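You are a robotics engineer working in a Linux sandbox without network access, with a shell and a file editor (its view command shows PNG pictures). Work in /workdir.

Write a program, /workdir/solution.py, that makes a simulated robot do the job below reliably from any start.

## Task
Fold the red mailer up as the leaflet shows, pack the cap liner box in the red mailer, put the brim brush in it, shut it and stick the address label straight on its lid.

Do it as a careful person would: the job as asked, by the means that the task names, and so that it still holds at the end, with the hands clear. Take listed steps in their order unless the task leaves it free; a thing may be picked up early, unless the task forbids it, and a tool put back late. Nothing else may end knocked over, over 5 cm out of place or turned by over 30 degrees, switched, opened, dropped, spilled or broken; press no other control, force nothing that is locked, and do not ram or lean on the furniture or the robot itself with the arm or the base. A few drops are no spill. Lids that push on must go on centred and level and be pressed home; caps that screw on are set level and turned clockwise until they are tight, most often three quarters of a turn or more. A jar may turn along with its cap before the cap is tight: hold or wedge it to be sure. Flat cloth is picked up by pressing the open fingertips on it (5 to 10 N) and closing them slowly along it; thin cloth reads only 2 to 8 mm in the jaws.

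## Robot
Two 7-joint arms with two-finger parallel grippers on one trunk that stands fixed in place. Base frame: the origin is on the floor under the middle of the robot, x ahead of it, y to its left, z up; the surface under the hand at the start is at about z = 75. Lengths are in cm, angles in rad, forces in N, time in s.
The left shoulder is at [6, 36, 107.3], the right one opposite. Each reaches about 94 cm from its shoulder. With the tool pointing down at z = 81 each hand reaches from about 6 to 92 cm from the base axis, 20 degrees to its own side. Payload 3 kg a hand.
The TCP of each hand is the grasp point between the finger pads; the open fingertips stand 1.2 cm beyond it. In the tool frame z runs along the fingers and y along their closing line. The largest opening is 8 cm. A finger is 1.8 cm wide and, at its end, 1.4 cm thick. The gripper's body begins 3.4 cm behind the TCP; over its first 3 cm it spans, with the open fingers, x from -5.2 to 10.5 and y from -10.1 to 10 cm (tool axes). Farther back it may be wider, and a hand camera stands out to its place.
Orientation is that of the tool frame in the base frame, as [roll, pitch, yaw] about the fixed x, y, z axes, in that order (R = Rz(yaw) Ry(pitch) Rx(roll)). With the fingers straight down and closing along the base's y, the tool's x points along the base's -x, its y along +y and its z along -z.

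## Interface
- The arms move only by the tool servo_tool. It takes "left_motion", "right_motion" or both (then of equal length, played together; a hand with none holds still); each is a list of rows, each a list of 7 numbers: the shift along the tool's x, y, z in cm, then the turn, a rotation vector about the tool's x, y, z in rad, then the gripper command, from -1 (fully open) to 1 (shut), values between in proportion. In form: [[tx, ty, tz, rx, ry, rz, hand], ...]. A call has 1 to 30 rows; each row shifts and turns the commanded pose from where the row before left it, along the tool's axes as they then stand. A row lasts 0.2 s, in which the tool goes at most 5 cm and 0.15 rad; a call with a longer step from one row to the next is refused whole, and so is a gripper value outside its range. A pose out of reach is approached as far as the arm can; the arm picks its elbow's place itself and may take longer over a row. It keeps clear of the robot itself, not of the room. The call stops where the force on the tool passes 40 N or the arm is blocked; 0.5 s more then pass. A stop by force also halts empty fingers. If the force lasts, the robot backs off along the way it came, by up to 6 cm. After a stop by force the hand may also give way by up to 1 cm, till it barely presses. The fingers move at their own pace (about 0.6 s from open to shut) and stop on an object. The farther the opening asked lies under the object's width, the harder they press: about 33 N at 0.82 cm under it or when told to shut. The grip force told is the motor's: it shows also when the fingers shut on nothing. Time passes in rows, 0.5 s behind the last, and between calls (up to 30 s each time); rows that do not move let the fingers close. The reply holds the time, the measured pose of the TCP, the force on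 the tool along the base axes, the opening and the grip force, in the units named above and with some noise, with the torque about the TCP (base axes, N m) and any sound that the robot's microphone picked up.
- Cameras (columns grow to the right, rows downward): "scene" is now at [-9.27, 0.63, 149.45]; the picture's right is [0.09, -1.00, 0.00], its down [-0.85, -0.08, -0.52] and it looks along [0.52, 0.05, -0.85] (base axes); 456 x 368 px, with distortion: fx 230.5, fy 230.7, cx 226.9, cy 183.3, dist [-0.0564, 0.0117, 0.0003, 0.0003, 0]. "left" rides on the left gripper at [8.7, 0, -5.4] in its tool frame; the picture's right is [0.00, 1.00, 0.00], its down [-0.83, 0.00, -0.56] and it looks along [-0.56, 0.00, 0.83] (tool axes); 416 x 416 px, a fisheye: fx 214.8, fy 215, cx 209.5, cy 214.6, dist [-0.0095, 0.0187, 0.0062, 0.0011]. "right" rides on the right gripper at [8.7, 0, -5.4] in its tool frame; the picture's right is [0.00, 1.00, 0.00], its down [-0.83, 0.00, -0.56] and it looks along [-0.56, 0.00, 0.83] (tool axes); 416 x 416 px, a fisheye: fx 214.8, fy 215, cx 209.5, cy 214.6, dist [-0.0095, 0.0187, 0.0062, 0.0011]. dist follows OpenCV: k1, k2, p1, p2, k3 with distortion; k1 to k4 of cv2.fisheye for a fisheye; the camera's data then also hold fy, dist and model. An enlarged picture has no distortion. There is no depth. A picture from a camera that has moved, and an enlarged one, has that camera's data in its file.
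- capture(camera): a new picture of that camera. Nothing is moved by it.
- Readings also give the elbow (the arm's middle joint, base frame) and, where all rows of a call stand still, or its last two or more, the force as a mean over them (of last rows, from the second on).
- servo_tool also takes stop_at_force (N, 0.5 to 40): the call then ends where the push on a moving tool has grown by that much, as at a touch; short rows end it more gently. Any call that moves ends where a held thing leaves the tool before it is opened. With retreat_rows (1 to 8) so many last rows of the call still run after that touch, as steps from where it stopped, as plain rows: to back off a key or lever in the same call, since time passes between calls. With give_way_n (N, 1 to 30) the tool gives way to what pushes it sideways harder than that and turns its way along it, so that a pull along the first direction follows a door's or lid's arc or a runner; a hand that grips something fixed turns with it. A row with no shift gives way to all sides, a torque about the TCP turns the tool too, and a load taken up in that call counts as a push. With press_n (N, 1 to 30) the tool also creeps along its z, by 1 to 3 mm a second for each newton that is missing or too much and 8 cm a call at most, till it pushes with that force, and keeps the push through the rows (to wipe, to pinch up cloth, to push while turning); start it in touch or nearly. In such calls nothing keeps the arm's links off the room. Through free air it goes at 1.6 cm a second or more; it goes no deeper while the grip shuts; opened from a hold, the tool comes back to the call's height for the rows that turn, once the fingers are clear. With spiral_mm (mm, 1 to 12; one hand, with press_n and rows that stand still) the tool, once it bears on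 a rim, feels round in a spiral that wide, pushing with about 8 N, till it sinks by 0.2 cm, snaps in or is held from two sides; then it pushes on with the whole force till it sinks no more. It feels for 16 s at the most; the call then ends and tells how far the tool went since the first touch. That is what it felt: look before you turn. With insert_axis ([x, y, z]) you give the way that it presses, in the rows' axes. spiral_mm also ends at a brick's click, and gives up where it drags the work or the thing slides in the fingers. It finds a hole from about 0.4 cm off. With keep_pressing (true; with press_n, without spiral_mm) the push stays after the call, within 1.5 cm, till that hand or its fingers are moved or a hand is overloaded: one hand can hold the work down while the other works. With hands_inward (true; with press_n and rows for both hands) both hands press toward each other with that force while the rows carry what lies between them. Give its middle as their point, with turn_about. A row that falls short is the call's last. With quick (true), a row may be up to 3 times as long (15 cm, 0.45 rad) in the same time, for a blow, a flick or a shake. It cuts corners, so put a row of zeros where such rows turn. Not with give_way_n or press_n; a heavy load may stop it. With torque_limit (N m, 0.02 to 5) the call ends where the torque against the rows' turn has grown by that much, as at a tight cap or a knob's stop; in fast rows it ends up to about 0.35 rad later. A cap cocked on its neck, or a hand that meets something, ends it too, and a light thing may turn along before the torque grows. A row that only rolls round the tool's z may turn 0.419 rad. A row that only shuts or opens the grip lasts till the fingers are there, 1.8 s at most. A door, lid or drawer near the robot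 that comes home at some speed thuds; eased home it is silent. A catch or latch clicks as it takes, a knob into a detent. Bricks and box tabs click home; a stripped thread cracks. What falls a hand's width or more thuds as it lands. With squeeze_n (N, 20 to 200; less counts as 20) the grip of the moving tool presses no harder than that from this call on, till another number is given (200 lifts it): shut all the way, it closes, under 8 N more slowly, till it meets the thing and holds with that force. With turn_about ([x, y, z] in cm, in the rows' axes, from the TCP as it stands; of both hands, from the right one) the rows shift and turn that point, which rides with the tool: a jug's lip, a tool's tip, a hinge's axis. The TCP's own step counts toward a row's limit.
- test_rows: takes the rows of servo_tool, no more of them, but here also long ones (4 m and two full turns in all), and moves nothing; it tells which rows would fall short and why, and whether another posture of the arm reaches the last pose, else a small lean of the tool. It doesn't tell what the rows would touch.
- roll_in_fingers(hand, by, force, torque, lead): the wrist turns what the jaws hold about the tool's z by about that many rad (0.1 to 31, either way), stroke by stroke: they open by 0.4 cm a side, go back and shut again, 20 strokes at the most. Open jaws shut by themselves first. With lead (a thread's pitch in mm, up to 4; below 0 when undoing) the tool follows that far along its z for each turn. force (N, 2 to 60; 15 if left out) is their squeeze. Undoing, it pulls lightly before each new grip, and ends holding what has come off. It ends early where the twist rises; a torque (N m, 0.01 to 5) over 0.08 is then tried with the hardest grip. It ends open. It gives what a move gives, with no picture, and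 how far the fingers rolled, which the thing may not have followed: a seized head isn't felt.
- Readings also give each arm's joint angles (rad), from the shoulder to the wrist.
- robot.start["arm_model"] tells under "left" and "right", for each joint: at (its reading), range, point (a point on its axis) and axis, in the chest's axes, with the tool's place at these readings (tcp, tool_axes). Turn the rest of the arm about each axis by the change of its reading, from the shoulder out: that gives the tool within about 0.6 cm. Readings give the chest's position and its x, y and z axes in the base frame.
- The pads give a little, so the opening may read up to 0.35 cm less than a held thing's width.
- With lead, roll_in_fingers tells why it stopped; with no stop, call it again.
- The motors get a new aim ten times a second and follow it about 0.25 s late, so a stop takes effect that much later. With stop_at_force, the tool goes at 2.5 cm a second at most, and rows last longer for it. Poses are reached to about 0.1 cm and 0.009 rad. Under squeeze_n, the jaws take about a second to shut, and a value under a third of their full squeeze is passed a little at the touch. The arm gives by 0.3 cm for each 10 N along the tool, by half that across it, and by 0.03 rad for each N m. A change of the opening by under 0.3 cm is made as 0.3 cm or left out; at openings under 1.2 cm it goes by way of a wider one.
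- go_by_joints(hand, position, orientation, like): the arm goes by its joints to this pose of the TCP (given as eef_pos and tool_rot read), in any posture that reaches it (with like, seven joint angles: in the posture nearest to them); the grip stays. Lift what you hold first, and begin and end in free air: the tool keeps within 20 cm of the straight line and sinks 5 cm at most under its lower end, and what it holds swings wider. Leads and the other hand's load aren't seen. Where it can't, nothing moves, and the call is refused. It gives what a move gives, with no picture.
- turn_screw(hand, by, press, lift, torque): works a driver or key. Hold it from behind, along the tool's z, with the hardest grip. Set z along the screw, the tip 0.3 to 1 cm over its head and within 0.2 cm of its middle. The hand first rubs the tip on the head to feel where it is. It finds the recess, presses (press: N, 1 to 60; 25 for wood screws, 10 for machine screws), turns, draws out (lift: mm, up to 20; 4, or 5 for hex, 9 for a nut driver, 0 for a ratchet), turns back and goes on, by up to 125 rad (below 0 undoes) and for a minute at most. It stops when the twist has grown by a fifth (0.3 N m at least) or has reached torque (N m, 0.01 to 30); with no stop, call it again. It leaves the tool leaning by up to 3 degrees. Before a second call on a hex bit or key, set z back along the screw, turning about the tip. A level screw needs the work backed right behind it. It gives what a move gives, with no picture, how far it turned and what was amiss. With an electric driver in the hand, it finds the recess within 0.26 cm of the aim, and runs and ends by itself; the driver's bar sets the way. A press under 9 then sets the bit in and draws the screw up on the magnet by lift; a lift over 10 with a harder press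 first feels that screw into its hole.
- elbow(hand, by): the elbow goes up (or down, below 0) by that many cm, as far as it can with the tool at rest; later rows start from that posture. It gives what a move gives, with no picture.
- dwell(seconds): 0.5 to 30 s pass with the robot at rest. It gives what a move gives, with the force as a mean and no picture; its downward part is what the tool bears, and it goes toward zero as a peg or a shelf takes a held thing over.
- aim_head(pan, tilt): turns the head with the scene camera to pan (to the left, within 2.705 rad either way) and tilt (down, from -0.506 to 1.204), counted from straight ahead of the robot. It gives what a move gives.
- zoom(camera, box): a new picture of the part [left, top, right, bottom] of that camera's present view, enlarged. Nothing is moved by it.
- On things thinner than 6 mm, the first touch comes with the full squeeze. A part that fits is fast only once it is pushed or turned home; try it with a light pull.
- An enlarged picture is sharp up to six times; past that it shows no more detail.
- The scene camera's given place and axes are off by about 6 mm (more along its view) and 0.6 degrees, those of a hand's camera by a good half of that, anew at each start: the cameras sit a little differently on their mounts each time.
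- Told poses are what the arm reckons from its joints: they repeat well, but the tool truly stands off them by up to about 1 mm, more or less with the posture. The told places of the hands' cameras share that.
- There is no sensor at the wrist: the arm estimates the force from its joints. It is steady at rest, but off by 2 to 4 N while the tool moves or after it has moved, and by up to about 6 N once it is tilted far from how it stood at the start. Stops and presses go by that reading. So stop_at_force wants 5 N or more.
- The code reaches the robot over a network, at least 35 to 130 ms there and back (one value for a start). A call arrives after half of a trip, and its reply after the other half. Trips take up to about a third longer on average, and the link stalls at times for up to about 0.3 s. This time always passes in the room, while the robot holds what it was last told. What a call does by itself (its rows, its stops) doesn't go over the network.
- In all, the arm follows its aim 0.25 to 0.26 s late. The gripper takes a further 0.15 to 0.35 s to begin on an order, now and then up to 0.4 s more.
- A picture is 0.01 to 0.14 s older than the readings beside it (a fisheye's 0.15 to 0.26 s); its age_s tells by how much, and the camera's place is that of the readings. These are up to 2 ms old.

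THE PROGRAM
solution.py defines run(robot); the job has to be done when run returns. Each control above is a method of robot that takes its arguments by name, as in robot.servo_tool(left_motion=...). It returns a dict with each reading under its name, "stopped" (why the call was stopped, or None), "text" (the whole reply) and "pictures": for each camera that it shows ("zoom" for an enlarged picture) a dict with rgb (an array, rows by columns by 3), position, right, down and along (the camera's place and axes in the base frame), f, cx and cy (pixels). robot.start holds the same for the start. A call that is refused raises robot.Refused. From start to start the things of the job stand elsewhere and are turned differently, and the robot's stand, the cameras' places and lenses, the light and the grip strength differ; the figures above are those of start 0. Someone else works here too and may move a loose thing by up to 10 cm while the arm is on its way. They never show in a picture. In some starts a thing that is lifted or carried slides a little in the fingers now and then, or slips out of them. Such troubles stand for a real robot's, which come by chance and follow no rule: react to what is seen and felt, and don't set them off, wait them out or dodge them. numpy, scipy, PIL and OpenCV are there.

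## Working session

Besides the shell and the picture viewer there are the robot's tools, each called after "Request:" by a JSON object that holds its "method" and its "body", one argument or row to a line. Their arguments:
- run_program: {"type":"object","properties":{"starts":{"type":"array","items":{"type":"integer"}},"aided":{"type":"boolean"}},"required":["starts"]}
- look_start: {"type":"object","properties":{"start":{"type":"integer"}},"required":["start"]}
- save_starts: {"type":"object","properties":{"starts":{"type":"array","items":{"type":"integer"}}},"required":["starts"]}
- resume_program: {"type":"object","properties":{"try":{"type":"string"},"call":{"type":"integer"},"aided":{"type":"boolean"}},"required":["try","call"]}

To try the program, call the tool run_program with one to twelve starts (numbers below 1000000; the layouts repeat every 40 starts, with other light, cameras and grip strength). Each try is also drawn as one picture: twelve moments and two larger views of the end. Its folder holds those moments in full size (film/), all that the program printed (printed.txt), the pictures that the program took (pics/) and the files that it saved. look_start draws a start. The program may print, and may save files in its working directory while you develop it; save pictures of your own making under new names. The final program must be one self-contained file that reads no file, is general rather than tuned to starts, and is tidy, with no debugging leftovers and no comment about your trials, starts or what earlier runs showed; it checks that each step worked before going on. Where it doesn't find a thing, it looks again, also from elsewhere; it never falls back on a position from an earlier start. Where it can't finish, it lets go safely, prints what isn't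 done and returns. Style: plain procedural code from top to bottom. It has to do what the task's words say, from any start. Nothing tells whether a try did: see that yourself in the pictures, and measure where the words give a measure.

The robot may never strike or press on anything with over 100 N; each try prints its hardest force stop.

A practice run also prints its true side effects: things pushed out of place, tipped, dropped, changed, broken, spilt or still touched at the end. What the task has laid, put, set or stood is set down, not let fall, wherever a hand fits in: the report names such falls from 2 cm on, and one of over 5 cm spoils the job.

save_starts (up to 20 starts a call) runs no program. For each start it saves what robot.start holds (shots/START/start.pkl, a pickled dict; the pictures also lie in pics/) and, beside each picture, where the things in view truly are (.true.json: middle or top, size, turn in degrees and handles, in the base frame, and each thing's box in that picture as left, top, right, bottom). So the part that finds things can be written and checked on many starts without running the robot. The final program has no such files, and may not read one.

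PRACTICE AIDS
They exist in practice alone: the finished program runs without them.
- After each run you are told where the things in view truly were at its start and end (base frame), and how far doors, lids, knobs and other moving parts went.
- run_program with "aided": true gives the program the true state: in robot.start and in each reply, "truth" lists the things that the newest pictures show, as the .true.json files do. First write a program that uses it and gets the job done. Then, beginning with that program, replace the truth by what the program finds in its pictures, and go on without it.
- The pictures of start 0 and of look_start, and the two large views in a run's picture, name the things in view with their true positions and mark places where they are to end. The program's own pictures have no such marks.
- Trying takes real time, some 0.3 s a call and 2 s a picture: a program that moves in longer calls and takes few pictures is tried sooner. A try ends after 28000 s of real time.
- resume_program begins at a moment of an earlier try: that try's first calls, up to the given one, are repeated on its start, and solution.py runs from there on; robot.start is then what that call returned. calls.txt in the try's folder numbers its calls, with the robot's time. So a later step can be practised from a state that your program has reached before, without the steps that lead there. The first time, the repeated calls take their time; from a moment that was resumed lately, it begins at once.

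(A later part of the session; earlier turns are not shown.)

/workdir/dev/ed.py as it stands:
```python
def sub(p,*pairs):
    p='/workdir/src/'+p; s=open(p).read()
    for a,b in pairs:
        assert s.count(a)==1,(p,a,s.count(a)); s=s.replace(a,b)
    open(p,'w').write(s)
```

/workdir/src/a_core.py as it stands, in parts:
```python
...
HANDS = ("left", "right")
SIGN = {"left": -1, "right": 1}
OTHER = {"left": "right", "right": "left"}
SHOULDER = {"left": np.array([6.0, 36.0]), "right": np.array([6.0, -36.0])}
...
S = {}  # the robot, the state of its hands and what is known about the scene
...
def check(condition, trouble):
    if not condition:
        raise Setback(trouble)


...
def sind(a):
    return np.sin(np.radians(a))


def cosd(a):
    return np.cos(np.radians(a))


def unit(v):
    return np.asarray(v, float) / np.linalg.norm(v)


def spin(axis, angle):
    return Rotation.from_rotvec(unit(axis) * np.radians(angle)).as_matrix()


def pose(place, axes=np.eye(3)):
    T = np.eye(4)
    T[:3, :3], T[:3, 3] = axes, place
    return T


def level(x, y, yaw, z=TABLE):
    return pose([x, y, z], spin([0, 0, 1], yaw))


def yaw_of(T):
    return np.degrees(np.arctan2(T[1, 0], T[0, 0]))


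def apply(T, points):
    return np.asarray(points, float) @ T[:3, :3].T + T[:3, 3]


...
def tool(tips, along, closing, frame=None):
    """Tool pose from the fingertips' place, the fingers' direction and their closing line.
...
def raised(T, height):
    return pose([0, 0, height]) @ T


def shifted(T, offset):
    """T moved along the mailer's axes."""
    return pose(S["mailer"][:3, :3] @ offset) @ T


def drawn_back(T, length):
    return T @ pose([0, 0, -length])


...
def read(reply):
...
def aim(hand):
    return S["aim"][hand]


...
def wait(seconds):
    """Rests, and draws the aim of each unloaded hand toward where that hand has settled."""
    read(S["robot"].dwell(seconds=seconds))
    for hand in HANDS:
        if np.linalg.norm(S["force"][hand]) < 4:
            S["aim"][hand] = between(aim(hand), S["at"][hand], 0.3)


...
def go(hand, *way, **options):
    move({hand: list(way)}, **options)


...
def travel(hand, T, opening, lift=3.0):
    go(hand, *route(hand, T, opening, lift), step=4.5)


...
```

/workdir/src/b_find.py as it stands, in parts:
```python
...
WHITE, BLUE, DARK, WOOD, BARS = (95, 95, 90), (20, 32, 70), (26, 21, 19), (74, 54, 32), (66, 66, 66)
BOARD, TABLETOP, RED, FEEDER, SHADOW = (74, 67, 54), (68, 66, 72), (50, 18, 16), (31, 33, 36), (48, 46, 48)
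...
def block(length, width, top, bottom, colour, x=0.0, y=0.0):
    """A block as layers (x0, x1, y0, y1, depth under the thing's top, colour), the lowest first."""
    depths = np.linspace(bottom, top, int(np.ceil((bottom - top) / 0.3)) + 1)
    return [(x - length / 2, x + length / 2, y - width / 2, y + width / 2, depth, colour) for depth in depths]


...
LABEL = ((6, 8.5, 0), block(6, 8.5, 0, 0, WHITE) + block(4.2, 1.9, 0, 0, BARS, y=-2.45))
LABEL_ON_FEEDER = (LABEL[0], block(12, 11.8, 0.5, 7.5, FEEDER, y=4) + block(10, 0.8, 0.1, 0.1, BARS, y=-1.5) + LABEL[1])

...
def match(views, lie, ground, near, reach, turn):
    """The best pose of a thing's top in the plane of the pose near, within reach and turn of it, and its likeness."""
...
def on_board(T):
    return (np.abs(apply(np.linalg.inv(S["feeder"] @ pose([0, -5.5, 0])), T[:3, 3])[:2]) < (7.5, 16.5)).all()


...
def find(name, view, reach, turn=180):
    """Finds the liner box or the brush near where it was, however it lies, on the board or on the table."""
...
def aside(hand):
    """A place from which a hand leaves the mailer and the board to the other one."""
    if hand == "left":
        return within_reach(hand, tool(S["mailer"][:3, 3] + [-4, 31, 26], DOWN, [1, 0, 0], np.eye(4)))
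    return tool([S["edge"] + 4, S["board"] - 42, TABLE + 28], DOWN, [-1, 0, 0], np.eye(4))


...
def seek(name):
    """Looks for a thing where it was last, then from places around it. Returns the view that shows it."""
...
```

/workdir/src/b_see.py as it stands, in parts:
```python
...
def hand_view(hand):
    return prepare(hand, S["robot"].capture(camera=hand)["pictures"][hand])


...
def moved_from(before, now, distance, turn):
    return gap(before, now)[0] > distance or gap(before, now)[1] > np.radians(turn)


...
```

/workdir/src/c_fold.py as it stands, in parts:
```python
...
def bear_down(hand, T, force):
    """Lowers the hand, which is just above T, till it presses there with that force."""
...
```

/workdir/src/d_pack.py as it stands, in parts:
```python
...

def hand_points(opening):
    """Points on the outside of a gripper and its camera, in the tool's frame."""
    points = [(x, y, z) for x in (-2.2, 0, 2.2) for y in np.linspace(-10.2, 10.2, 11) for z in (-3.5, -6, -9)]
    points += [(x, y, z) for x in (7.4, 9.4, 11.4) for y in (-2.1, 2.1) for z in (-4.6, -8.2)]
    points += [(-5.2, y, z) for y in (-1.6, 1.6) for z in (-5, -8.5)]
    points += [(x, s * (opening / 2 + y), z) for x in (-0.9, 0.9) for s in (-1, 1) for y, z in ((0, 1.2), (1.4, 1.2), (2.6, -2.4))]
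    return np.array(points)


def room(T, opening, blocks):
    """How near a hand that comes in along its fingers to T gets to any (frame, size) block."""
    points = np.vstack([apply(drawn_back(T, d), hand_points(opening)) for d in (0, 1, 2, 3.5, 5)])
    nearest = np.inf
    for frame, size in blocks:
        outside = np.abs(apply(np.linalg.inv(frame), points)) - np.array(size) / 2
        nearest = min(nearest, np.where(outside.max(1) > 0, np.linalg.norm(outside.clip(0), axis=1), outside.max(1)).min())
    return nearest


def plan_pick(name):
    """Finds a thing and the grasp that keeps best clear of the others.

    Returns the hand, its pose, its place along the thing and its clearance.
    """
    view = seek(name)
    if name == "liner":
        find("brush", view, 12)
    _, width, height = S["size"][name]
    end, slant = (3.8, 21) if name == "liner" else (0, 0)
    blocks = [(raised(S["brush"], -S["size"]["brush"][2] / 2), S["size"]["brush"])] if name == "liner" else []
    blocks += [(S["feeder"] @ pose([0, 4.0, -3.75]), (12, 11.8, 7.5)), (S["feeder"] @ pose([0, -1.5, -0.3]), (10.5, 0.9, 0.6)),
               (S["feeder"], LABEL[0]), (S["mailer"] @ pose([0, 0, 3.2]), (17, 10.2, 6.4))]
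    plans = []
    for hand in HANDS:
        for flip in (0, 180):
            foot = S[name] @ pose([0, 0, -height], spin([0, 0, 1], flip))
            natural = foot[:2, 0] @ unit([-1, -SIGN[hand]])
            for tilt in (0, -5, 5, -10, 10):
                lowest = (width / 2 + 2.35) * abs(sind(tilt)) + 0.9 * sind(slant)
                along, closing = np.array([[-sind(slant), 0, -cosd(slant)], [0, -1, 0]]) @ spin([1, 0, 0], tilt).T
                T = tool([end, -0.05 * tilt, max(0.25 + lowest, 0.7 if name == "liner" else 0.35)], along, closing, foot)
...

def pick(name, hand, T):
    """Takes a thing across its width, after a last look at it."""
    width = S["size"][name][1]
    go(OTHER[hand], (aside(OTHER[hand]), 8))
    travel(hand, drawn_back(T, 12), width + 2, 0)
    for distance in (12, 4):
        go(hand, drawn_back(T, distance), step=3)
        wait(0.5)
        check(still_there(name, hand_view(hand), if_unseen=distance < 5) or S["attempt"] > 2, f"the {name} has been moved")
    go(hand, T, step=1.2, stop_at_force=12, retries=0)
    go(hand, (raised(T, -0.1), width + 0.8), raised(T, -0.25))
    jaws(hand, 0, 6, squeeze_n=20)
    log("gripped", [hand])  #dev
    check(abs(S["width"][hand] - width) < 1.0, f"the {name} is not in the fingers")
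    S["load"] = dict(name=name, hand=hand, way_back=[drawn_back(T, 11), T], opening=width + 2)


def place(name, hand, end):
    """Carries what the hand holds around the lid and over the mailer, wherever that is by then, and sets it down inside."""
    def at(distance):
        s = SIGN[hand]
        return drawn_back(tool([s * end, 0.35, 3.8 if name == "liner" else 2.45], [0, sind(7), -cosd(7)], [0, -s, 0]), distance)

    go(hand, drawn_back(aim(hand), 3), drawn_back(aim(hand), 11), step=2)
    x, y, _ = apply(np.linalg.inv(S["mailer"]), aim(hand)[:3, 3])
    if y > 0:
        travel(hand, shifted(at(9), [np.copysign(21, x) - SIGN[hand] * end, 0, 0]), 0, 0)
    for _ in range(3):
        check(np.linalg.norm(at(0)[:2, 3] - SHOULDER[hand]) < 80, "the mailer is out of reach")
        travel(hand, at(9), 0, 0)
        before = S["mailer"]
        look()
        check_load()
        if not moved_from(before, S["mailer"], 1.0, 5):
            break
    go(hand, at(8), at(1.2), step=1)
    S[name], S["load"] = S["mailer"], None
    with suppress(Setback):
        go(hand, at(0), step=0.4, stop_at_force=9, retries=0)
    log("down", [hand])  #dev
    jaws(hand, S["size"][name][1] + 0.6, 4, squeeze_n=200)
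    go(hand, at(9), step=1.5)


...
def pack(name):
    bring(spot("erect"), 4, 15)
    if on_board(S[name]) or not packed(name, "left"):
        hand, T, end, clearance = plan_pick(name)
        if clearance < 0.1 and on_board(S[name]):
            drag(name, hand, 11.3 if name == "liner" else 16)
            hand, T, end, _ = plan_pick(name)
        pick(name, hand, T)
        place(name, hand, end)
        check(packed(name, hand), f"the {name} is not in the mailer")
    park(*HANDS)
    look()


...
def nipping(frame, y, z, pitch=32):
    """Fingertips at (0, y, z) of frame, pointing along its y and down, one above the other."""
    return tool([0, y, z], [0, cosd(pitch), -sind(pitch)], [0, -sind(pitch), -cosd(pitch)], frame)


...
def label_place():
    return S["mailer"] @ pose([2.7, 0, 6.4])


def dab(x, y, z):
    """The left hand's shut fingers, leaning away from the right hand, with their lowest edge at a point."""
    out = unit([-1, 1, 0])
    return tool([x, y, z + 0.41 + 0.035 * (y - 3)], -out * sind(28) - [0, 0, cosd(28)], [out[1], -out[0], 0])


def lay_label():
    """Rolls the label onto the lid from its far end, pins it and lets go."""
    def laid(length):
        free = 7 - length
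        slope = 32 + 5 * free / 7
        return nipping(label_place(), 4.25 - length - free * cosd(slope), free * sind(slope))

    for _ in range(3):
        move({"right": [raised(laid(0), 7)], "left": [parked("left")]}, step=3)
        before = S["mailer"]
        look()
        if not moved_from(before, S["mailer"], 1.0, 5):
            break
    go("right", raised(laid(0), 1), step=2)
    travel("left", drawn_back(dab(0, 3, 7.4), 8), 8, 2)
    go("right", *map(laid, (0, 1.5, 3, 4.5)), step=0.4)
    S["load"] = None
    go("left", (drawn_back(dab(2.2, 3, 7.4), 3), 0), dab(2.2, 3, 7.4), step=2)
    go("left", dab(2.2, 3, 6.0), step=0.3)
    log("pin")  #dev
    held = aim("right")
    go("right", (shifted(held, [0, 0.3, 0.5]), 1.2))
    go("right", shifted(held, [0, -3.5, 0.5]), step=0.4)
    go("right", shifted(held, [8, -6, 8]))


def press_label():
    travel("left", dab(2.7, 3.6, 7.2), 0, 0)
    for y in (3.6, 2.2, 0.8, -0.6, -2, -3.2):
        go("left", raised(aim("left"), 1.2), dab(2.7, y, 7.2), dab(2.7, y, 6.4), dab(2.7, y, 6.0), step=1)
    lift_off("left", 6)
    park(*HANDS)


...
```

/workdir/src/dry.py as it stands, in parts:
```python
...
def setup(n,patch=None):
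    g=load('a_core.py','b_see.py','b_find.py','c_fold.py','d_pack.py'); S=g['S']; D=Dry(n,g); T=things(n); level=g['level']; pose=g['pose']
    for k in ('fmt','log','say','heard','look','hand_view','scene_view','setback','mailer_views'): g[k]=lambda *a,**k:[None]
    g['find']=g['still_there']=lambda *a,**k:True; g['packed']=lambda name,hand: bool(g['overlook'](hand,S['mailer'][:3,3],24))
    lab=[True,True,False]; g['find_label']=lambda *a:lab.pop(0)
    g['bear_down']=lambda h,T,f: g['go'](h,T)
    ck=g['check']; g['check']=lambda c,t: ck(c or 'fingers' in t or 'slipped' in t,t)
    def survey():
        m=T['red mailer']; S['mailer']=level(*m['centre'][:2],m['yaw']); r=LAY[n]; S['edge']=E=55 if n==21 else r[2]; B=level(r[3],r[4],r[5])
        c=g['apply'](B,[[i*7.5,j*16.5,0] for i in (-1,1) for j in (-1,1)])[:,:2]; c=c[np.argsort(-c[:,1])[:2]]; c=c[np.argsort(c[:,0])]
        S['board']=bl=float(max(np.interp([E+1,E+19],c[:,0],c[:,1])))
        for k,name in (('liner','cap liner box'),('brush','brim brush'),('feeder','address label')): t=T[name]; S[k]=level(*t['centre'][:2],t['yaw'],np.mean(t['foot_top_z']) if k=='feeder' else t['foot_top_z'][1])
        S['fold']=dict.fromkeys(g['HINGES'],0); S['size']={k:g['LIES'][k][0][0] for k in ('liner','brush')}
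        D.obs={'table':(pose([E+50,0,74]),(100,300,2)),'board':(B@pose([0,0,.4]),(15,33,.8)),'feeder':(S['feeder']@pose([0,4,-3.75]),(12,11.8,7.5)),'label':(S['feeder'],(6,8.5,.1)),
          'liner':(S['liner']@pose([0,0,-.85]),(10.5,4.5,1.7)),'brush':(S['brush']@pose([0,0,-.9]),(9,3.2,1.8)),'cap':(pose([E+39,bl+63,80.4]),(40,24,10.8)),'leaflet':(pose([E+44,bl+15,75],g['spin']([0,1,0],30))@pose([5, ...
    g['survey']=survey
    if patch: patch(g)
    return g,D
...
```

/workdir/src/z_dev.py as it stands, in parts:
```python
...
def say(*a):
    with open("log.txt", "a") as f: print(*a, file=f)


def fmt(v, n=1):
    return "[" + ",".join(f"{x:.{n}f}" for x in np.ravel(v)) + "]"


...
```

View /workdir/m.png

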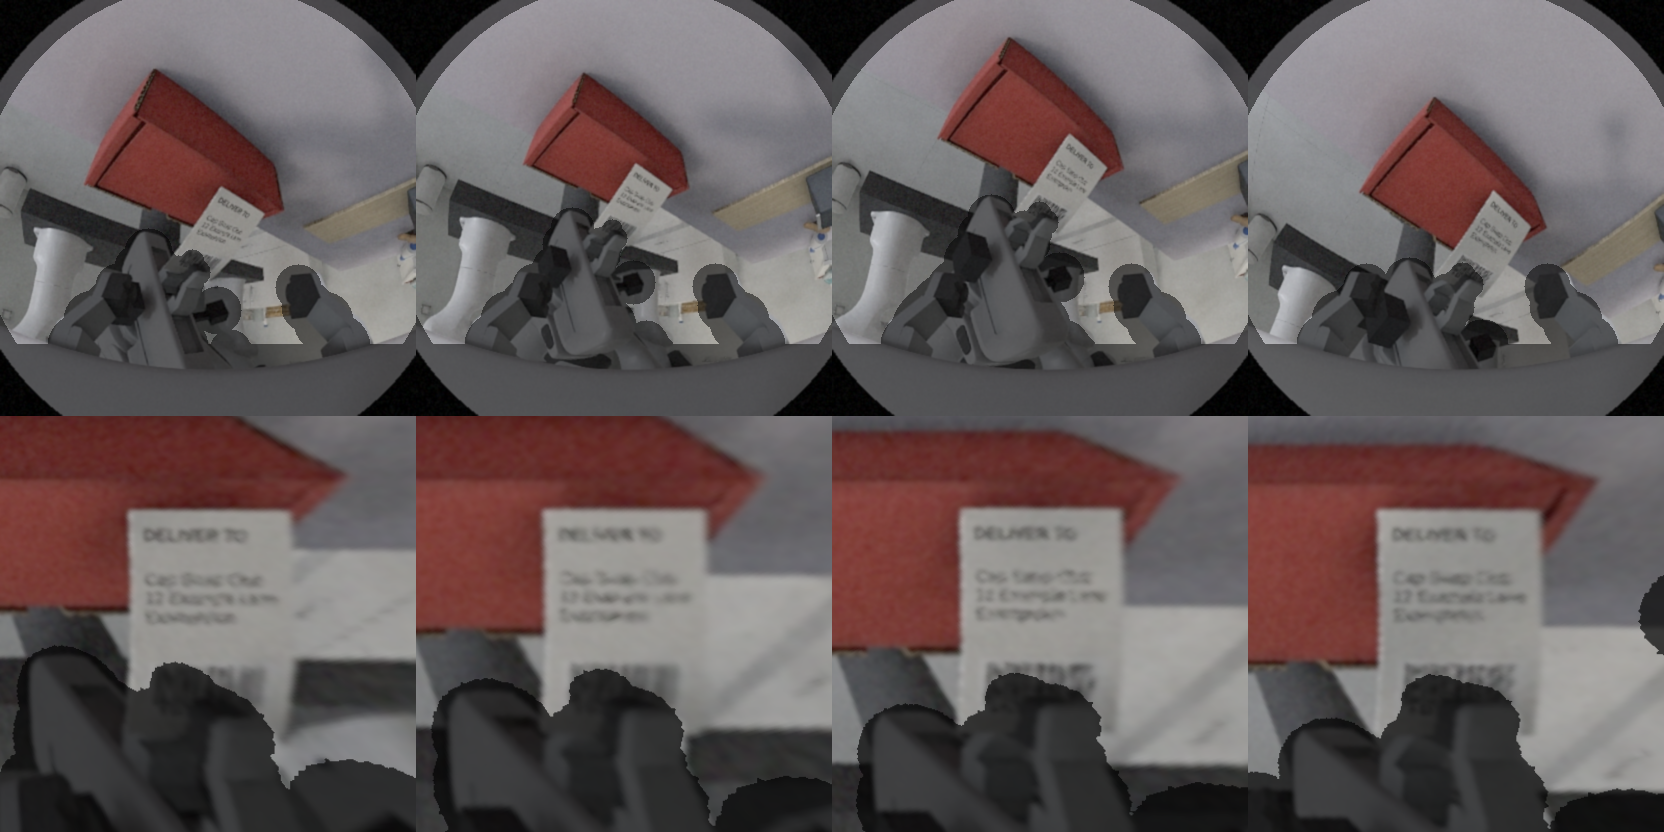

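```bash
cd /workdir/dev; grep -c '!!' ../runs/101_start211/log.txt; python - <<'E'
from ed import sub
sub('b_find.py',
('''LABEL_ON_FEEDER =''','''LABEL_CORNER = ((4, 4, 0), block(6, 8.5, 0, 0, WHITE, x=1.5, y=-2.75))  # the far left one
LABEL_ON_FEEDER ='''))
sub('d_pack.py',
('''def lay_label():
    """Rolls the label onto the lid from its far end, pins it and lets go."""
    def laid(length):
        free = 7 - length
        slope = 32 + 5 * free / 7
        return nipping(label_place(), 4.25 - length - free * cosd(slope), free * sind(slope))

    for _ in range(3):
''','''def label_slide(height):
    """How the label, held at that height over its place, has slid in the fingers: a pose in the tool's frame."""
    travel("left", drawn_back(dab(0, 3, 12), 8), 8, 2)
    wait(0.5)
    corner = label_place() @ pose([0, 4.25, height], spin([1, 0, 0], -37)) @ pose([-1.5, -1.5, 0])
    T, score = match([hand_view("left")], LABEL_CORNER, RED, corner, 2.5, 20)
    say("  slide", round(score, 2), fmt((np.linalg.inv(corner) @ T)[:2, 3], 2), round(yaw_of(np.linalg.inv(corner) @ T), 1))  #dev
    if score < 0.6 or not moved_from(corner, T, 0.35, 4):
        return np.eye(4)
    return np.linalg.inv(aim("right")) @ T @ np.linalg.inv(corner) @ aim("right")


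def lay_label():
    """Rolls the label onto the lid from its far end, pins it and lets go."""
    def laid(length):
        free = 7 - length
        slope = 32 + 5 * free / 7
        return nipping(label_place(), 4.25 - length - free * cosd(slope), free * sind(slope))

    for _ in range(3):
'''),
('''    go("right", raised(laid(0), 1), step=2)
    travel("left", drawn_back(dab(0, 3, 7.4), 8), 8, 2)
    go("right", *map(laid, (0, 1.5, 3, 4.5)), step=0.4)
''','''    go("right", raised(laid(0), 2.2), step=2)
    back = np.linalg.inv(label_slide(2.2))
    go("right", raised(laid(0), 2) @ back, *[laid(length) @ back for length in (0, 1.5, 3, 4.5)], step=0.4)
'''),
('''        go("left", raised(aim("left"), 1.2), dab(2.7, y, 7.2), dab(2.7, y, 6.4), dab(2.7, y, 6.0), step=1)''',
'''        go("left", raised(aim("left"), 1.2), *[dab(2.7, y, z) for z in (7.2, 6.8, 6.55, 6.35, 6.2, 6.0)], step=1)'''))
E
cat > /tmp/x1.py <<'E'
REPLAY = ("100_start211", 421)
_ls = label_slide
def label_slide(h):
    A = aim("right")
    for D in (pose([0,0,1.3]), pose([0.4,0,0.7], spin([0,1,0],8)), pose([-0.4,0,1.6], spin([0,1,0],-8))):
        go("right", A @ D, step=1); W = _ls(h); say("test", fmt(D[:3,3],2), fmt(Rotation.from_matrix(D[:3,:3]).as_rotvec(degrees=True)), fmt(W[:3,3],2), fmt(Rotation.from_matrix(W[:3,:3]).as_rotvec(degrees=True)))
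    go("right", A, step=1)
    return _ls(h)
E
cd ../src; ./mk /tmp/x1.py
```

```text
0
```

Request:
{"method": "resume_program", "body": {
  "try": "100_start211",
  "call": 421,
  "aided": true
}}

```text
start 211: the program ran to its end; ended at 766 s after 36 calls; force stops 0; side effects: none; picture: runs/102_start211/film.png
truly, at the start (base frame, cm): red mailer middle [62.9, 29.5, 75.1], turned -119.0 degrees; cap liner box middle [68.7, -4.0, 76.6], turned -85.0 degrees; red mailer inside top [63.3, 29.3, 75.3], turned -119.0 degrees; brim brush middle [61.3, -4.7, 76.7], turned -85.0 degrees; address label middle [79.7, -3.1, 83.3], turned -85.0 degrees; parcel board middle [74.2, -3.5, 75.4], turned -85.0 degrees; label feeder middle [83.8, -2.7, 79.5], turned -85.0 degrees; cap brush middle [80.9, -27.8, 76.6], turned -62.0 degrees; red mailer right front ear middle [51.2, 24.3, 75.1], turned to -0.0 degrees (shut 90.0, open 0.0); red mailer front wall middle [56.0, 33.3, 75.1], turned to 0.0 degrees (shut 90.0, open 0.0); red mailer right outer wall middle [57.4, 19.5, 75.1], turned to -0.0 degrees (shut 90.0, open 0.0); red mailer right wall top middle [55.8, 16.5, 75.1], turned to -0.0 degrees (shut 90.0, open 0.0); red mailer right inner wall middle [54.2, 13.6, 75.1], turned to -0.0 degrees (shut 90.0, open 0.0); red mailer left front ear middle [61.0, 42.1, 75.1], turned to -0.0 degrees (shut 90.0, open 0.0); red mailer right lid wing middle [72.2, 13.7, 75.1], turned to 0.0 degrees (shut 90.0, open 0.0); red mailer right back ear middle [64.9, 16.8, 75.1], turned to 0.0 degrees (shut 90.0, open 0.0)
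truly, at the end (base frame, cm): address label middle [56.9, 27.5, 81.2], turned -88.0 degrees; red mailer left wall top middle [57.1, 38.5, 81.3], turned to 90.2 degrees (shut 90.0, open 0.0); red mailer right wall top middle [57.1, 22.5, 81.2], turned to 94.3 degrees (shut 90.0, open 0.0); red mailer left outer wall middle [57.1, 38.9, 78.2], turned to 89.5 degrees (shut 90.0, open 0.0); red mailer right outer wall middle [57.1, 22.2, 78.2], turned to 89.6 degrees (shut 90.0, open 0.0); red mailer right lid wing middle [57.3, 23.3, 78.8], turned to 91.0 degrees (shut 90.0, open 0.0); red mailer left inner wall middle [57.1, 38.1, 78.3], turned to 89.1 degrees (shut 90.0, open 0.0); red mailer right inner wall middle [57.1, 22.9, 78.2], turned to 85.0 degrees (shut 90.0, open 0.0); red mailer lid middle [57.1, 30.5, 81.0], turned to 91.5 degrees (shut 90.0, open 0.0); red mailer front wall middle [52.2, 30.5, 78.2], turned to 89.2 degrees (shut 90.0, open 0.0); red mailer tuck flap middle [52.5, 30.5, 78.1], turned to 88.1 degrees (shut 90.0, open 0.0); red mailer back wall middle [61.9, 30.5, 78.2], turned to 91.2 degrees (shut 90.0, open 0.0); parcel board middle [74.2, -3.5, 75.4], turned -85.0 degrees; label feeder middle [83.8, -2.7, 79.5], turned -85.0 degrees; box lid middle [86.3, 65.8, 85.0], turned -88.0 degrees; baseball cap middle [87.2, 66.4, 79.9], its own corners [[72.3, 72.9, 76.5], [73.3, 58.0, 76.3], [94.3, 58.8, 76.5], [100.0, 75.7, 81.2]], 68% lying open
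truly, parts that move: red mailer right front ear turns from 90 (shut) to 0 (open) degrees: -0 at the start, -19.6 to 152.2 on the way, 89.4 at the end; red mailer front wall turns from 90 (shut) to 0 (open) degrees: 0 at the start, 0 to 145.3 on the way, 89.2 at the end; red mailer right outer wall turns from 90 (shut) to 0 (open) degrees: -0 at the start, -0.4 to 90.4 on the way, 89.6 at the end; red mailer right wall top turns from 90 (shut) to 0 (open) degrees: -0 at the start, -0.2 to 99.3 on the way, 94.3 at the end; red mailer right inner wall turns from 90 (shut) to 0 (open) degrees: -0 at the start, -0 to 108.9 on the way, 85 at the end; red mailer left front ear turns from 90 (shut) to 0 (open) degrees: -0 at the start, -19.6 to 151.4 on the way, 89.4 at the end; red mailer right lid wing turns from 90 (shut) to 0 (open) degrees: 0 at the start, 0 to 156.9 on the way, 91 at the end; red mailer right back ear turns from 90 (shut) to 0 (open) degrees: 0 at the start, -40.9 to 146.4 on the way, 89.4 at the end
The mailer is folded, packed, shut and labelled.
```

```bash
cd /workdir; sed -n '/resumed/,$p' runs/102_start211/log.txt | cut -c1-170
```

```text
--- resumed
  look #421 q0.92 e[-0.1,0.1]0 lid=92(+7) tuck=88(-12) Lf=89(-9) 
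  slide 0.95 [-0.08,1.56] 0.5
test [0.00,0.00,1.30] [0.0,0.0,0.0] [-0.03,0.14,1.57] [-0.0,-0.5,0.0]
  slide 0.96 [1.24,1.16] -7.5
test [0.40,0.00,0.70] [0.0,8.0,0.0] [0.30,0.08,1.01] [0.1,7.5,-0.6]
  slide 0.94 [-1.28,1.68] 5.5
test [-0.40,0.00,1.60] [0.0,-8.0,0.0] [-0.54,0.16,1.90] [0.1,-5.5,0.5]
  slide 0.94 [-0.20,0.36] -2.0
[pin] #441 L[2.1,3.0,6.9] f[-1,-3,13] w0.0 R[3.1,-2.5,8.0] f[-2,1,-4] w0.05 d[0.05,0.07]-0.1 
  look #457 q0.87 e[0.1,0.1]-0 Lf=89(-9) 
  found #457 label q0.45 [-0.12,-0.04,0.40]0.5
END liner [-0.20,0.50,2.00] 0.0
END brush [-0.10,0.30,3.80] 0.0
END label [3.00,-0.20,6.20] 2.0
END F=89 B=91 lid=92 tuck=88 Lw=92 Lf=89 Lb=89 Lo=90 Lt=90 Li=89 Rw=91 Rf=89 Rb=89 Ro=90 Rt=94 Ri=85
```

```bash
cd /workdir/dev; python - <<'E'
from ed import sub
sub('d_pack.py',('@ pose([-1.5, -1.5, 0])','@ pose([-1.5, -1.3, 0])'),('moved_from(corner, T, 0.35, 4)','moved_from(corner, T, 0.5, 5)'))
E
cd ../runs; for d in $(ls -d 0[6-9]*_start* 100_*); do [ -f $d/printed.txt ] || continue; n=$(wc -l < $d/calls.txt); [ $n -gt 250 ] || continue; echo "$d $n $(grep -E 'slipped|moved|Stopped|not in' $d/printed.txt | sed -E 's/Setback in trying to [^:]*: //; s/ Not done.*//' | tr '\n' ' ')"; done | awk '{c++; if (NF>2) print} END {print c " tries"}' | cut -c1-190
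```

```text
083_start45 473 the brush has been moved. the brush has been moved. Stopped: the brush cannot be found. 
083_start46 515 the liner has been moved. the liner has been moved. the liner has been moved. Stopped: the liner cannot be found. 
084_start46 447 Stopped: the mailer cannot be made out. 
084_start53 460 the liner is not in the fingers. the liner has slipped out. the liner has been moved. the liner has been moved. the liner has been moved. Stopped: too many setbacks. 
084_start61 280 Stopped: too many setbacks. 
085_start76 488 the brush is not in the fingers. the brush is not in the fingers. 
086_start40 490 the liner is not in the fingers. 
086_start75 494 the brush has slipped out. 
088_start82 554 the brush has been moved. the brush has been moved. the brush has been moved. the brush has been moved. the brush has been moved. Stopped: too many setbacks. 
090_start57 478 Stopped: the label cannot be found. 
090_start60 500 the liner has been moved. 
091_start57 455 Stopped: too many setbacks. 
094_start48 508 the brush has slipped out. the brush has been moved. the brush has been moved. the brush is not in the mailer. Stopped: the brush cannot be found. 
094_start52 531 the liner has been moved. the liner has slipped out. 
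094_start63 652 the brush has slipped out. Stopped: the label cannot be found. 
095_start63 627 the brush has slipped out. the card is not in the fingers. the card is not in the fingers. 
096_start63 497 the brush has slipped out. 
097_start63 578 the brush has slipped out. 
098_start48 479 the brush has slipped out. 
099_start204 358 the liner has been moved. Stopped: the liner cannot be found. 
099_start209 468 the brush has slipped out. 
099_start211 449 Stopped: the label has gone on askew. 
100_start206 490 the liner has slipped out. the liner has slipped out. the liner has been moved. Stopped: the mailer cannot be made out. 
83 triesbash: 072_start3/calls.txt: No such file or directory
bash: [: -gt: unary operator expected
```

```bash
cd /workdir/dev; python - <<'E'
import re
s=open('../src/d_pack.py').read()
a=s.index('def hand_points'); b=s.index('def pick(')
new='''def hand_points(opening):
    """Points on the outside of a gripper and its camera, in the tool's frame."""
    points = [(x, y, z) for x in (-2.2, 0, 2.2) for y in np.linspace(-10.2, 10.2, 11) for z in (-3.5, -6, -9)]
    points += [(x, y, z) for x in (7.4, 9.4, 11.4) for y in (-2.1, 2.1) for z in (-4.6, -8.2)]
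    points += [(-5.2, y, z) for y in (-1.6, 1.6) for z in (-5, -8.5)]
    points += [(x, s * (opening / 2 + y), z) for x in (-0.9, 0.9) for s in (-1, 1) for y, z in ((0, 1.2), (1.4, 1.2), (2.6, -2.4))]
    return np.array(points)


def obstacles(name):
    """The feeder with its bar and label, the mailer with its lid, and the brush, as (frame, size) blocks."""
    feeder, mailer = S["feeder"], S["mailer"]
    blocks = [(feeder @ pose([0, 4.0, -3.75]), (12, 11.8, 7.5)), (feeder @ pose([0, -1.5, -0.3]), (10.5, 0.9, 0.6)), (feeder, LABEL[0]),
              (mailer @ pose([0, 0, 3.2]), (17, 10.2, 6.4)), (mailer @ pose([0, 9.3, 12]), (15.6, 9, 12))]
    return blocks + [(raised(S["brush"], -S["size"]["brush"][2] / 2), S["size"]["brush"])] * (name == "liner")


def clearance(points, blocks):
    """How near the points get to any of the blocks; below 0 where they are inside."""
    nearest = np.inf
    for frame, size in blocks:
        outside = np.abs((points - frame[:3, 3]) @ frame[:3, :3]) - np.array(size) / 2
        deepest = outside.max(1).min()
        nearest = min(nearest, deepest if deepest < 0 else np.linalg.norm(outside.clip(0), axis=1).min())
    return nearest


def room(T, opening, blocks):
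    """The clearance of a hand that comes in along its fingers to T."""
    points = apply(T, hand_points(opening))
    return clearance(np.vstack([points - distance * T[:3, 2] for distance in (0, 1, 2, 3.5, 5, 8, 12)]), blocks)


def strain(hand, T):
    """Grows as a pose gets out of easy reach, or turns the hand's camera away from the robot."""
    reach = np.linalg.norm(drawn_back(T, 20)[:2, 3] - SHOULDER[hand])
    natural = unit(T[:2, 0]) @ unit([-1, -SIGN[hand]])
    return 0.02 * reach + 0.5 * max(reach - 77, 33 - reach, 0) + 10 * max(-0.1 - natural, 0)


def set_down(name, hand):
    """The hand's pose where it lets go of a thing in the mailer."""
    s = SIGN[hand]
    return tool([s * GRASP[name][0], 0.35, GRASP[name][2]], [0, sind(7), -cosd(7)], [0, -s, 0])


def best_grasp(name, top):
    """For a thing whose top lies there: the merit, clearance, hand and pose of the grasp that keeps best clear of the rest."""
    _, width, height = S["size"][name]
    end, slant, _ = GRASP[name]
    blocks, plans = obstacles(name), []
    for flip, tilt in product((0, 180), (0, -5, 5, -10, 10)):
        lowest = (width / 2 + 2.35) * abs(sind(tilt)) + 0.9 * sind(slant)
        along, closing = np.array([[-sind(slant), 0, -cosd(slant)], [0, -1, 0]]) @ spin([1, 0, 0], tilt).T
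        tips = [end, -0.05 * tilt, max(0.25 + lowest, 0.7 if name == "liner" else 0.35) - height]
        T = tool(tips, along, closing, top @ level(0, 0, flip, 0))
        clear = room(T, width + 2, blocks)
        for hand in HANDS:
            effort = max(strain(hand, T), strain(hand, set_down(name, hand)))
            plans.append((min(clear, 1.2) - 3 * max(0.1 - clear, 0) - 0.02 * abs(tilt) - effort, clear, hand, T))
    return max(plans, key=lambda plan: plan[0])


def best_slide(name):
    """The free way on a thing's own ground after which it can be gripped best."""
    top, size, plans = S[name], np.array(S["size"][name]), []
    outline = apply(top, size * np.array(list(product(np.linspace(-0.5, 0.5, 7), (-0.5, 0, 0.5), [-0.7]))))
    blocks = obstacles(name) + [(S["feeder"] @ pose([0, -5.5, -7.5]), (15, 33, 2))] * (not on_board(top))
    least = min(clearance(outline, blocks), 0.8) - 0.1
    for x, y in product(range(-9, 10, 3), range(-9, 10)):
        shift = S["feeder"][:3, :2] @ [x, y]
        goal = pose(shift) @ top
        if (goal[0, 3] > min(S["edge"] + 5, top[0, 3] - 0.5) and on_board(pose(1.5 * unit(shift + 1e-6)) @ goal) == on_board(top)
                and clearance(np.vstack([outline + share * shift for share in (0.3, 0.6, 1)]), blocks) > least):
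            plans.append((best_grasp(name, goal)[0] - 0.05 * np.hypot(x, y), shift))
    check(plans, f"there is no room to take the {name}")
    return max(plans, key=lambda plan: plan[0])[1]


def best_press(name, shift):
    """The hand and the pose on a thing's top from which the shut fingers can slide it by shift."""
    blocks, plans = obstacles(name), []
    for hand, yaw, lean, side in product(HANDS, range(0, 360, 90), (-25, -10, 10, 25), (-1, 0, 1)):
        frame = S[name] @ level(0, side * (S["size"][name][1] / 2 - 1.4), yaw, 0)
        T = tool([-0.85 * np.sign(lean), 0, 0.85 * abs(sind(lean))], [-sind(lean), 0, -cosd(lean)], [0, -1, 0], frame)
        clear = min(room(pose(share * shift) @ T, 0, blocks) for share in (0, 0.5, 1))
        plans.append((2 * min(clear, 0.8) - 0.2 * abs(side) - 0.005 * abs(lean) - strain(hand, T), hand, T, clear))
    say("press", name, fmt(shift), [(round(float(p[0]), 2), p[1], round(float(p[3]), 2)) for p in sorted(plans, key=lambda plan: -plan[0])[:2]])  #dev
    return max(plans, key=lambda plan: plan[0])[1:3]


def drag(name):
    """Slides a thing under the fingertips to where there is room to grip it."""
    shift = best_slide(name)
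    hand, T = best_press(name, shift)
    go(OTHER[hand], (aside(OTHER[hand]), 8))
    travel(hand, drawn_back(T, 12), 0, 0)
    go(hand, drawn_back(T, 1), step=2)
    bear_down(hand, T, 8)
    go(hand, pose(shift) @ aim(hand), step=0.5)
    go(hand, *[drawn_back(aim(hand), distance) for distance in (0.4, 0.9, 1.8, 12)], step=3)
    S[name] = pose(shift) @ S[name]


def plan_pick(name):
    """Finds a thing, makes room around it if need be, and returns the hand and the pose that take it."""
    for drags_left in (2, 1, 0):
        view = seek(name)
        if name == "liner":
            find("brush", view, 12)
        merit, clear, hand, T = best_grasp(name, S[name])
        say("plan", name, round(merit, 2), hand, round(clear, 2))  #dev
        if clear > 0.1 and merit > -3.5 or not drags_left:
            return hand, T
        drag(name)


'''
s=s[:a]+new+s[b:]
open('../src/d_pack.py','w').write(s)
from ed import sub
sub('d_pack.py',
('''def hand_points(opening):''','''GRASP = {"liner": (3.8, 21, 3.8), "brush": (0, 0, 2.45)}  # how far off its middle, the fingers' slant, their height at release


def hand_points(opening):'''),
('''def place(name, hand, end):''','''def place(name, hand):'''),
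('''        s = SIGN[hand]
        return drawn_back(tool([s * end, 0.35, 3.8 if name == "liner" else 2.45], [0, sind(7), -cosd(7)], [0, -s, 0]), distance)
''','''        return drawn_back(set_down(name, hand), distance)
'''),
('''        travel(hand, shifted(at(9), [np.copysign(21, x) - SIGN[hand] * end, 0, 0]), 0, 0)''',
'''        travel(hand, shifted(at(9), [np.copysign(21, x) - SIGN[hand] * GRASP[name][0], 0, 0]), 0, 9 * (abs(x) < 20))'''),
('''        hand, T, end, clearance = plan_pick(name)
        if clearance < 0.1 and on_board(S[name]):
            drag(name, hand, 11.3 if name == "liner" else 16)
            hand, T, end, _ = plan_pick(name)
        pick(name, hand, T)
        place(name, hand, end)
''','''        hand, T = plan_pick(name)
        pick(name, hand, T)
        place(name, hand)
'''))
E
cat ../src/dry.py
```

```text
"""kinematic dry run over layouts: reach, arm-arm distance, clearance from the things"""
import sys; sys.path.insert(0,'/workdir/dev')
import geo, pickle, numpy as np
from survey import things
from laytab import LAY
def load(*files):
    g={}; exec(''.join(open('/workdir/src/'+f).read() for f in files),g); return g
class Dry:
    def __init__(s,n,g):
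        s.g=g; s.start=pickle.load(open(f'/workdir/shots/{n}/start.pkl','rb')); s.H=g['HANDS']
        s.q={h:np.array(s.start[h+'_joint angles']) for h in s.H}; s.T={h:geo.fk(h,s.q[h])[0] for h in s.H}; s.w={h:8 for h in s.H}; s.t=0; s.rep={}; s.start=s.reply(); s.skip=False
    def reply(s):
        r={'stopped':None,'time':round(s.t,1),'text':'click'}
        for h in s.H:
            r[h+'_eef_pos']=s.T[h][:3,3].tolist(); r[h+'_tool_rot']=geo.Rot.from_matrix(s.T[h][:3,:3]).as_euler('xyz').tolist(); r[h+'_width']=max(s.w[h],0.3); r[h+'_elbow']=[0,0,0]; r[h+'_joint angles']=s.q[h]
            r[h+'_wrist_force']=[0,0,20 if s.T[h][2,3]<82.4 and abs(s.T[h][2,2])<0.3 else 0]
        return r
    def put(s,kind,val,what):
        f=sys._getframe(); 
        while f.f_code.co_name in ('put','servo_tool','move','go','jaws','travel','park','lift_off','let_go','carry','hold_down','<lambda>'): 
            last=f; f=f.f_back
        k=(f.f_code.co_name+'.'+last.f_code.co_name,kind)
        if k not in s.rep or val<s.rep[k][0]: s.rep[k]=(round(val,1),what,f.f_lineno)
    def servo_tool(s,left_motion=None,right_motion=None,**kw):
        M={'left':left_motion,'right':right_motion}; n=len(left_motion or right_motion); S=s.g['S']
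        for i in range(n):
            for h,m in M.items():
                if m:
                    r=m[i]; assert np.linalg.norm(r[:3])<=5 and np.linalg.norm(r[3:6])<=0.15
                    s.T[h]=s.T[h]@geo.pose(r[:3],geo.Rot.from_rotvec(r[3:6]).as_matrix()); s.w[h]=(1-r[6])*4
                    q0=s.q[h]; s.q[h],e=geo.ik_up(h,s.T[h],s.q[h],25); e=e[0]+20*e[1]
                    if e>0.15: s.put('MISS'+h[0].upper(),-e,'q'+''.join(str(j+1) for j,(q,(a,b)) in enumerate(zip(s.q[h],geo.AM[h]['range'])) if min(q-a,b-q)<0.02))
                    if e>0.15:
                        q,e2=geo.ik(h,s.T[h],None); s.q[h]=q if e2[0]<0.1 else q0
                    elif s.q[h][3]>2.95: s.put('tight'+h[0].upper(),-s.q[h][3]*10,'')
                    elif s.q[h][3]<0.75: s.put('far'+h[0].upper(),s.q[h][3],'')
            s.t+=0.2
            if i%2 and i<n-1: continue
            sp={h:geo.spheres(h,s.q[h],s.w[h]) for h in s.H}
            d=geo.apart(sp['left'],sp['right'])
            if d[0]<(2.5 if d[1]>3 else 0.5): s.put('near',d[0],d[1:])
            for h in s.H:
                if not M[h]: continue
                for name,(F,size) in s.obs.items():
                    if name in ('liner','brush') and (s.g['gap'](S[name],F)[0]>3 or S['load'] or sys._getframe(3).f_code.co_name=='pick'): continue
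                    b=sp[h] if name not in ('table','label','board') else sp[h][sp[h][:,4]>0]
                    o=np.abs((b[:,:3]-F[:3,3])@F[:3,:3])-np.array(size)/2; dd=np.linalg.norm(o.clip(0),axis=1)-b[:,3]; k=dd.argmin()
                    if dd[k]<0.6 and not(name in('liner','brush') and dd[k]>-0.8 and s.w[h]<4.6): s.put(h[0].upper()+':'+name,dd[k],int(b[k,4]))
        s.t+=0.6
        return s.reply()
    Refused=type('R',(Exception,),{})
    def go_by_joints(s,hand,position,orientation,like):
        s.T[hand]=geo.pose(position,geo.Rot.from_euler('xyz',orientation).as_matrix()); s.q[hand]=geo.ik(hand,s.T[hand],like)[0]; return s.reply()
    def dwell(s,seconds): s.t+=seconds; return s.reply()
def setup(n,patch=None):
    g=load('a_core.py','b_see.py','b_find.py','c_fold.py','d_pack.py'); S=g['S']; D=Dry(n,g); T=things(n); level=g['level']; pose=g['pose']
    for k in ('fmt','log','say','heard','look','hand_view','scene_view','setback','mailer_views'): g[k]=lambda *a,**k:[None]
    g['find']=g['still_there']=lambda *a,**k:True; g['packed']=lambda name,hand: bool(g['overlook'](hand,S['mailer'][:3,3],24))
    lab=[True,True,False]; g['find_label']=lambda *a:lab.pop(0)
    g['bear_down']=lambda h,T,f: g['go'](h,T)
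    ck=g['check']; g['check']=lambda c,t: ck(c or 'fingers' in t or 'slipped' in t,t)
    def survey():
        m=T['red mailer']; S['mailer']=level(*m['centre'][:2],m['yaw']); r=LAY[n]; S['edge']=E=55 if n==21 else r[2]; B=level(r[3],r[4],r[5])
        c=g['apply'](B,[[i*7.5,j*16.5,0] for i in (-1,1) for j in (-1,1)])[:,:2]; c=c[np.argsort(-c[:,1])[:2]]; c=c[np.argsort(c[:,0])]
        S['board']=bl=float(max(np.interp([E+1,E+19],c[:,0],c[:,1])))
        for k,name in (('liner','cap liner box'),('brush','brim brush'),('feeder','address label')): t=T[name]; S[k]=level(*t['centre'][:2],t['yaw'],np.mean(t['foot_top_z']) if k=='feeder' else t['foot_top_z'][1])
        S['fold']=dict.fromkeys(g['HINGES'],0); S['size']={k:g['LIES'][k][0][0] for k in ('liner','brush')}
        D.obs={'table':(pose([E+50,0,74]),(100,300,2)),'board':(B@pose([0,0,.4]),(15,33,.8)),'feeder':(S['feeder']@pose([0,4,-3.75]),(12,11.8,7.5)),'label':(S['feeder'],(6,8.5,.1)),
          'liner':(S['liner']@pose([0,0,-.85]),(10.5,4.5,1.7)),'brush':(S['brush']@pose([0,0,-.9]),(9,3.2,1.8)),'cap':(pose([E+39,bl+63,80.4]),(40,24,10.8)),'leaflet':(pose([E+44,bl+15,75],g['spin']([0,1,0],30))@pose([5,0,15]),(10,44,34))}
    g['survey']=survey
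    if patch: patch(g)
    return g,D
def one(n,patch=None):
    g,D=setup(n,patch)
    import os
    st=os.environ.get('ONLY','f,e,w,p,s,l').split(',')
    S=g['S']; S.update(robot=D,at={},force={},width={},elbow={},wound={},clicks=0,load=None,tipped=False,attempt=0); g['read'](D.start); S.update(aim=dict(S['at']),opening=dict(S['width'])); g['survey']()
    if st[0]!='f':
        S['mailer']=g['spot']('crease' if st[0]=='e' else 'erect'); S['fold'].update(front=85,back=85)
        g['move']({h:[g['parked'](h)] for h in g['HANDS']}); D.rep={}
    if st[0] in 'psl' : S['fold'].update(lid=-55,tuck=52,back=90)
    try:
        for x in st:
            if x=='f':
                for k in range(3): g['view_from_around'](k)
                g['seek']=(lambda f:f)(g['seek']); g['overlook']('right',S['feeder'][:3,3],24)
                g['crease_walls']()
            if x=='e': g['prepare_right'](); g['erect_left'](); g['erect_right']()
            if x=='w': g['fold_left_wing'](); g['bend_lid_back']()
            if x=='p':
                D.obs['lid']=(S['mailer']@g['pose']([0,10.5,11.5]),(14.7,5.2,11.6)); D.obs['box']=(S['mailer']@g['pose']([0,0,2.2]),(16.6,9.8,.1))
                g['pack']('liner'); g['pack']('brush'); del D.obs['lid'],D.obs['box']
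            if x=='s': g['shut_lid']()
            if x=='l': g['take_label'](); g['lay_label'](); g['press_label']()
    except g['Setback'] as e: D.rep['end','setback']=(0,str(e),0)
    return f"{n} E{g['S']['edge']:.0f} bl{g['S']['board']:.0f} t{D.t:.0f}: "+' | '.join(f"{k[0]} {k[1]} {v[0]} {v[1]}" for k,v in D.rep.items())
if __name__=='__main__':
    from multiprocessing import Pool
    import collections
    d=collections.defaultdict(list)
    for l in Pool(2).imap(one,[int(a) for a in sys.argv[1:]] or range(40)):
        n=l.split()[0]
        for it in l.split(': ',1)[1].strip().split(' | '):
            p=it.split(' ',3)
            if len(p)>=3: d[p[0].split('.')[0],p[1]].append((float(p[2]),n,p[3] if len(p)>3 else ''))
    for k,v in d.items():
        v.sort(); seen=[]; v=[x for x in v if x[1] not in seen and not seen.append(x[1])]
        print(*k,len(v),' '.join(f"{n}:{x}{w if i==0 else ''}" for i,(x,n,w) in enumerate(v[:7])))
```

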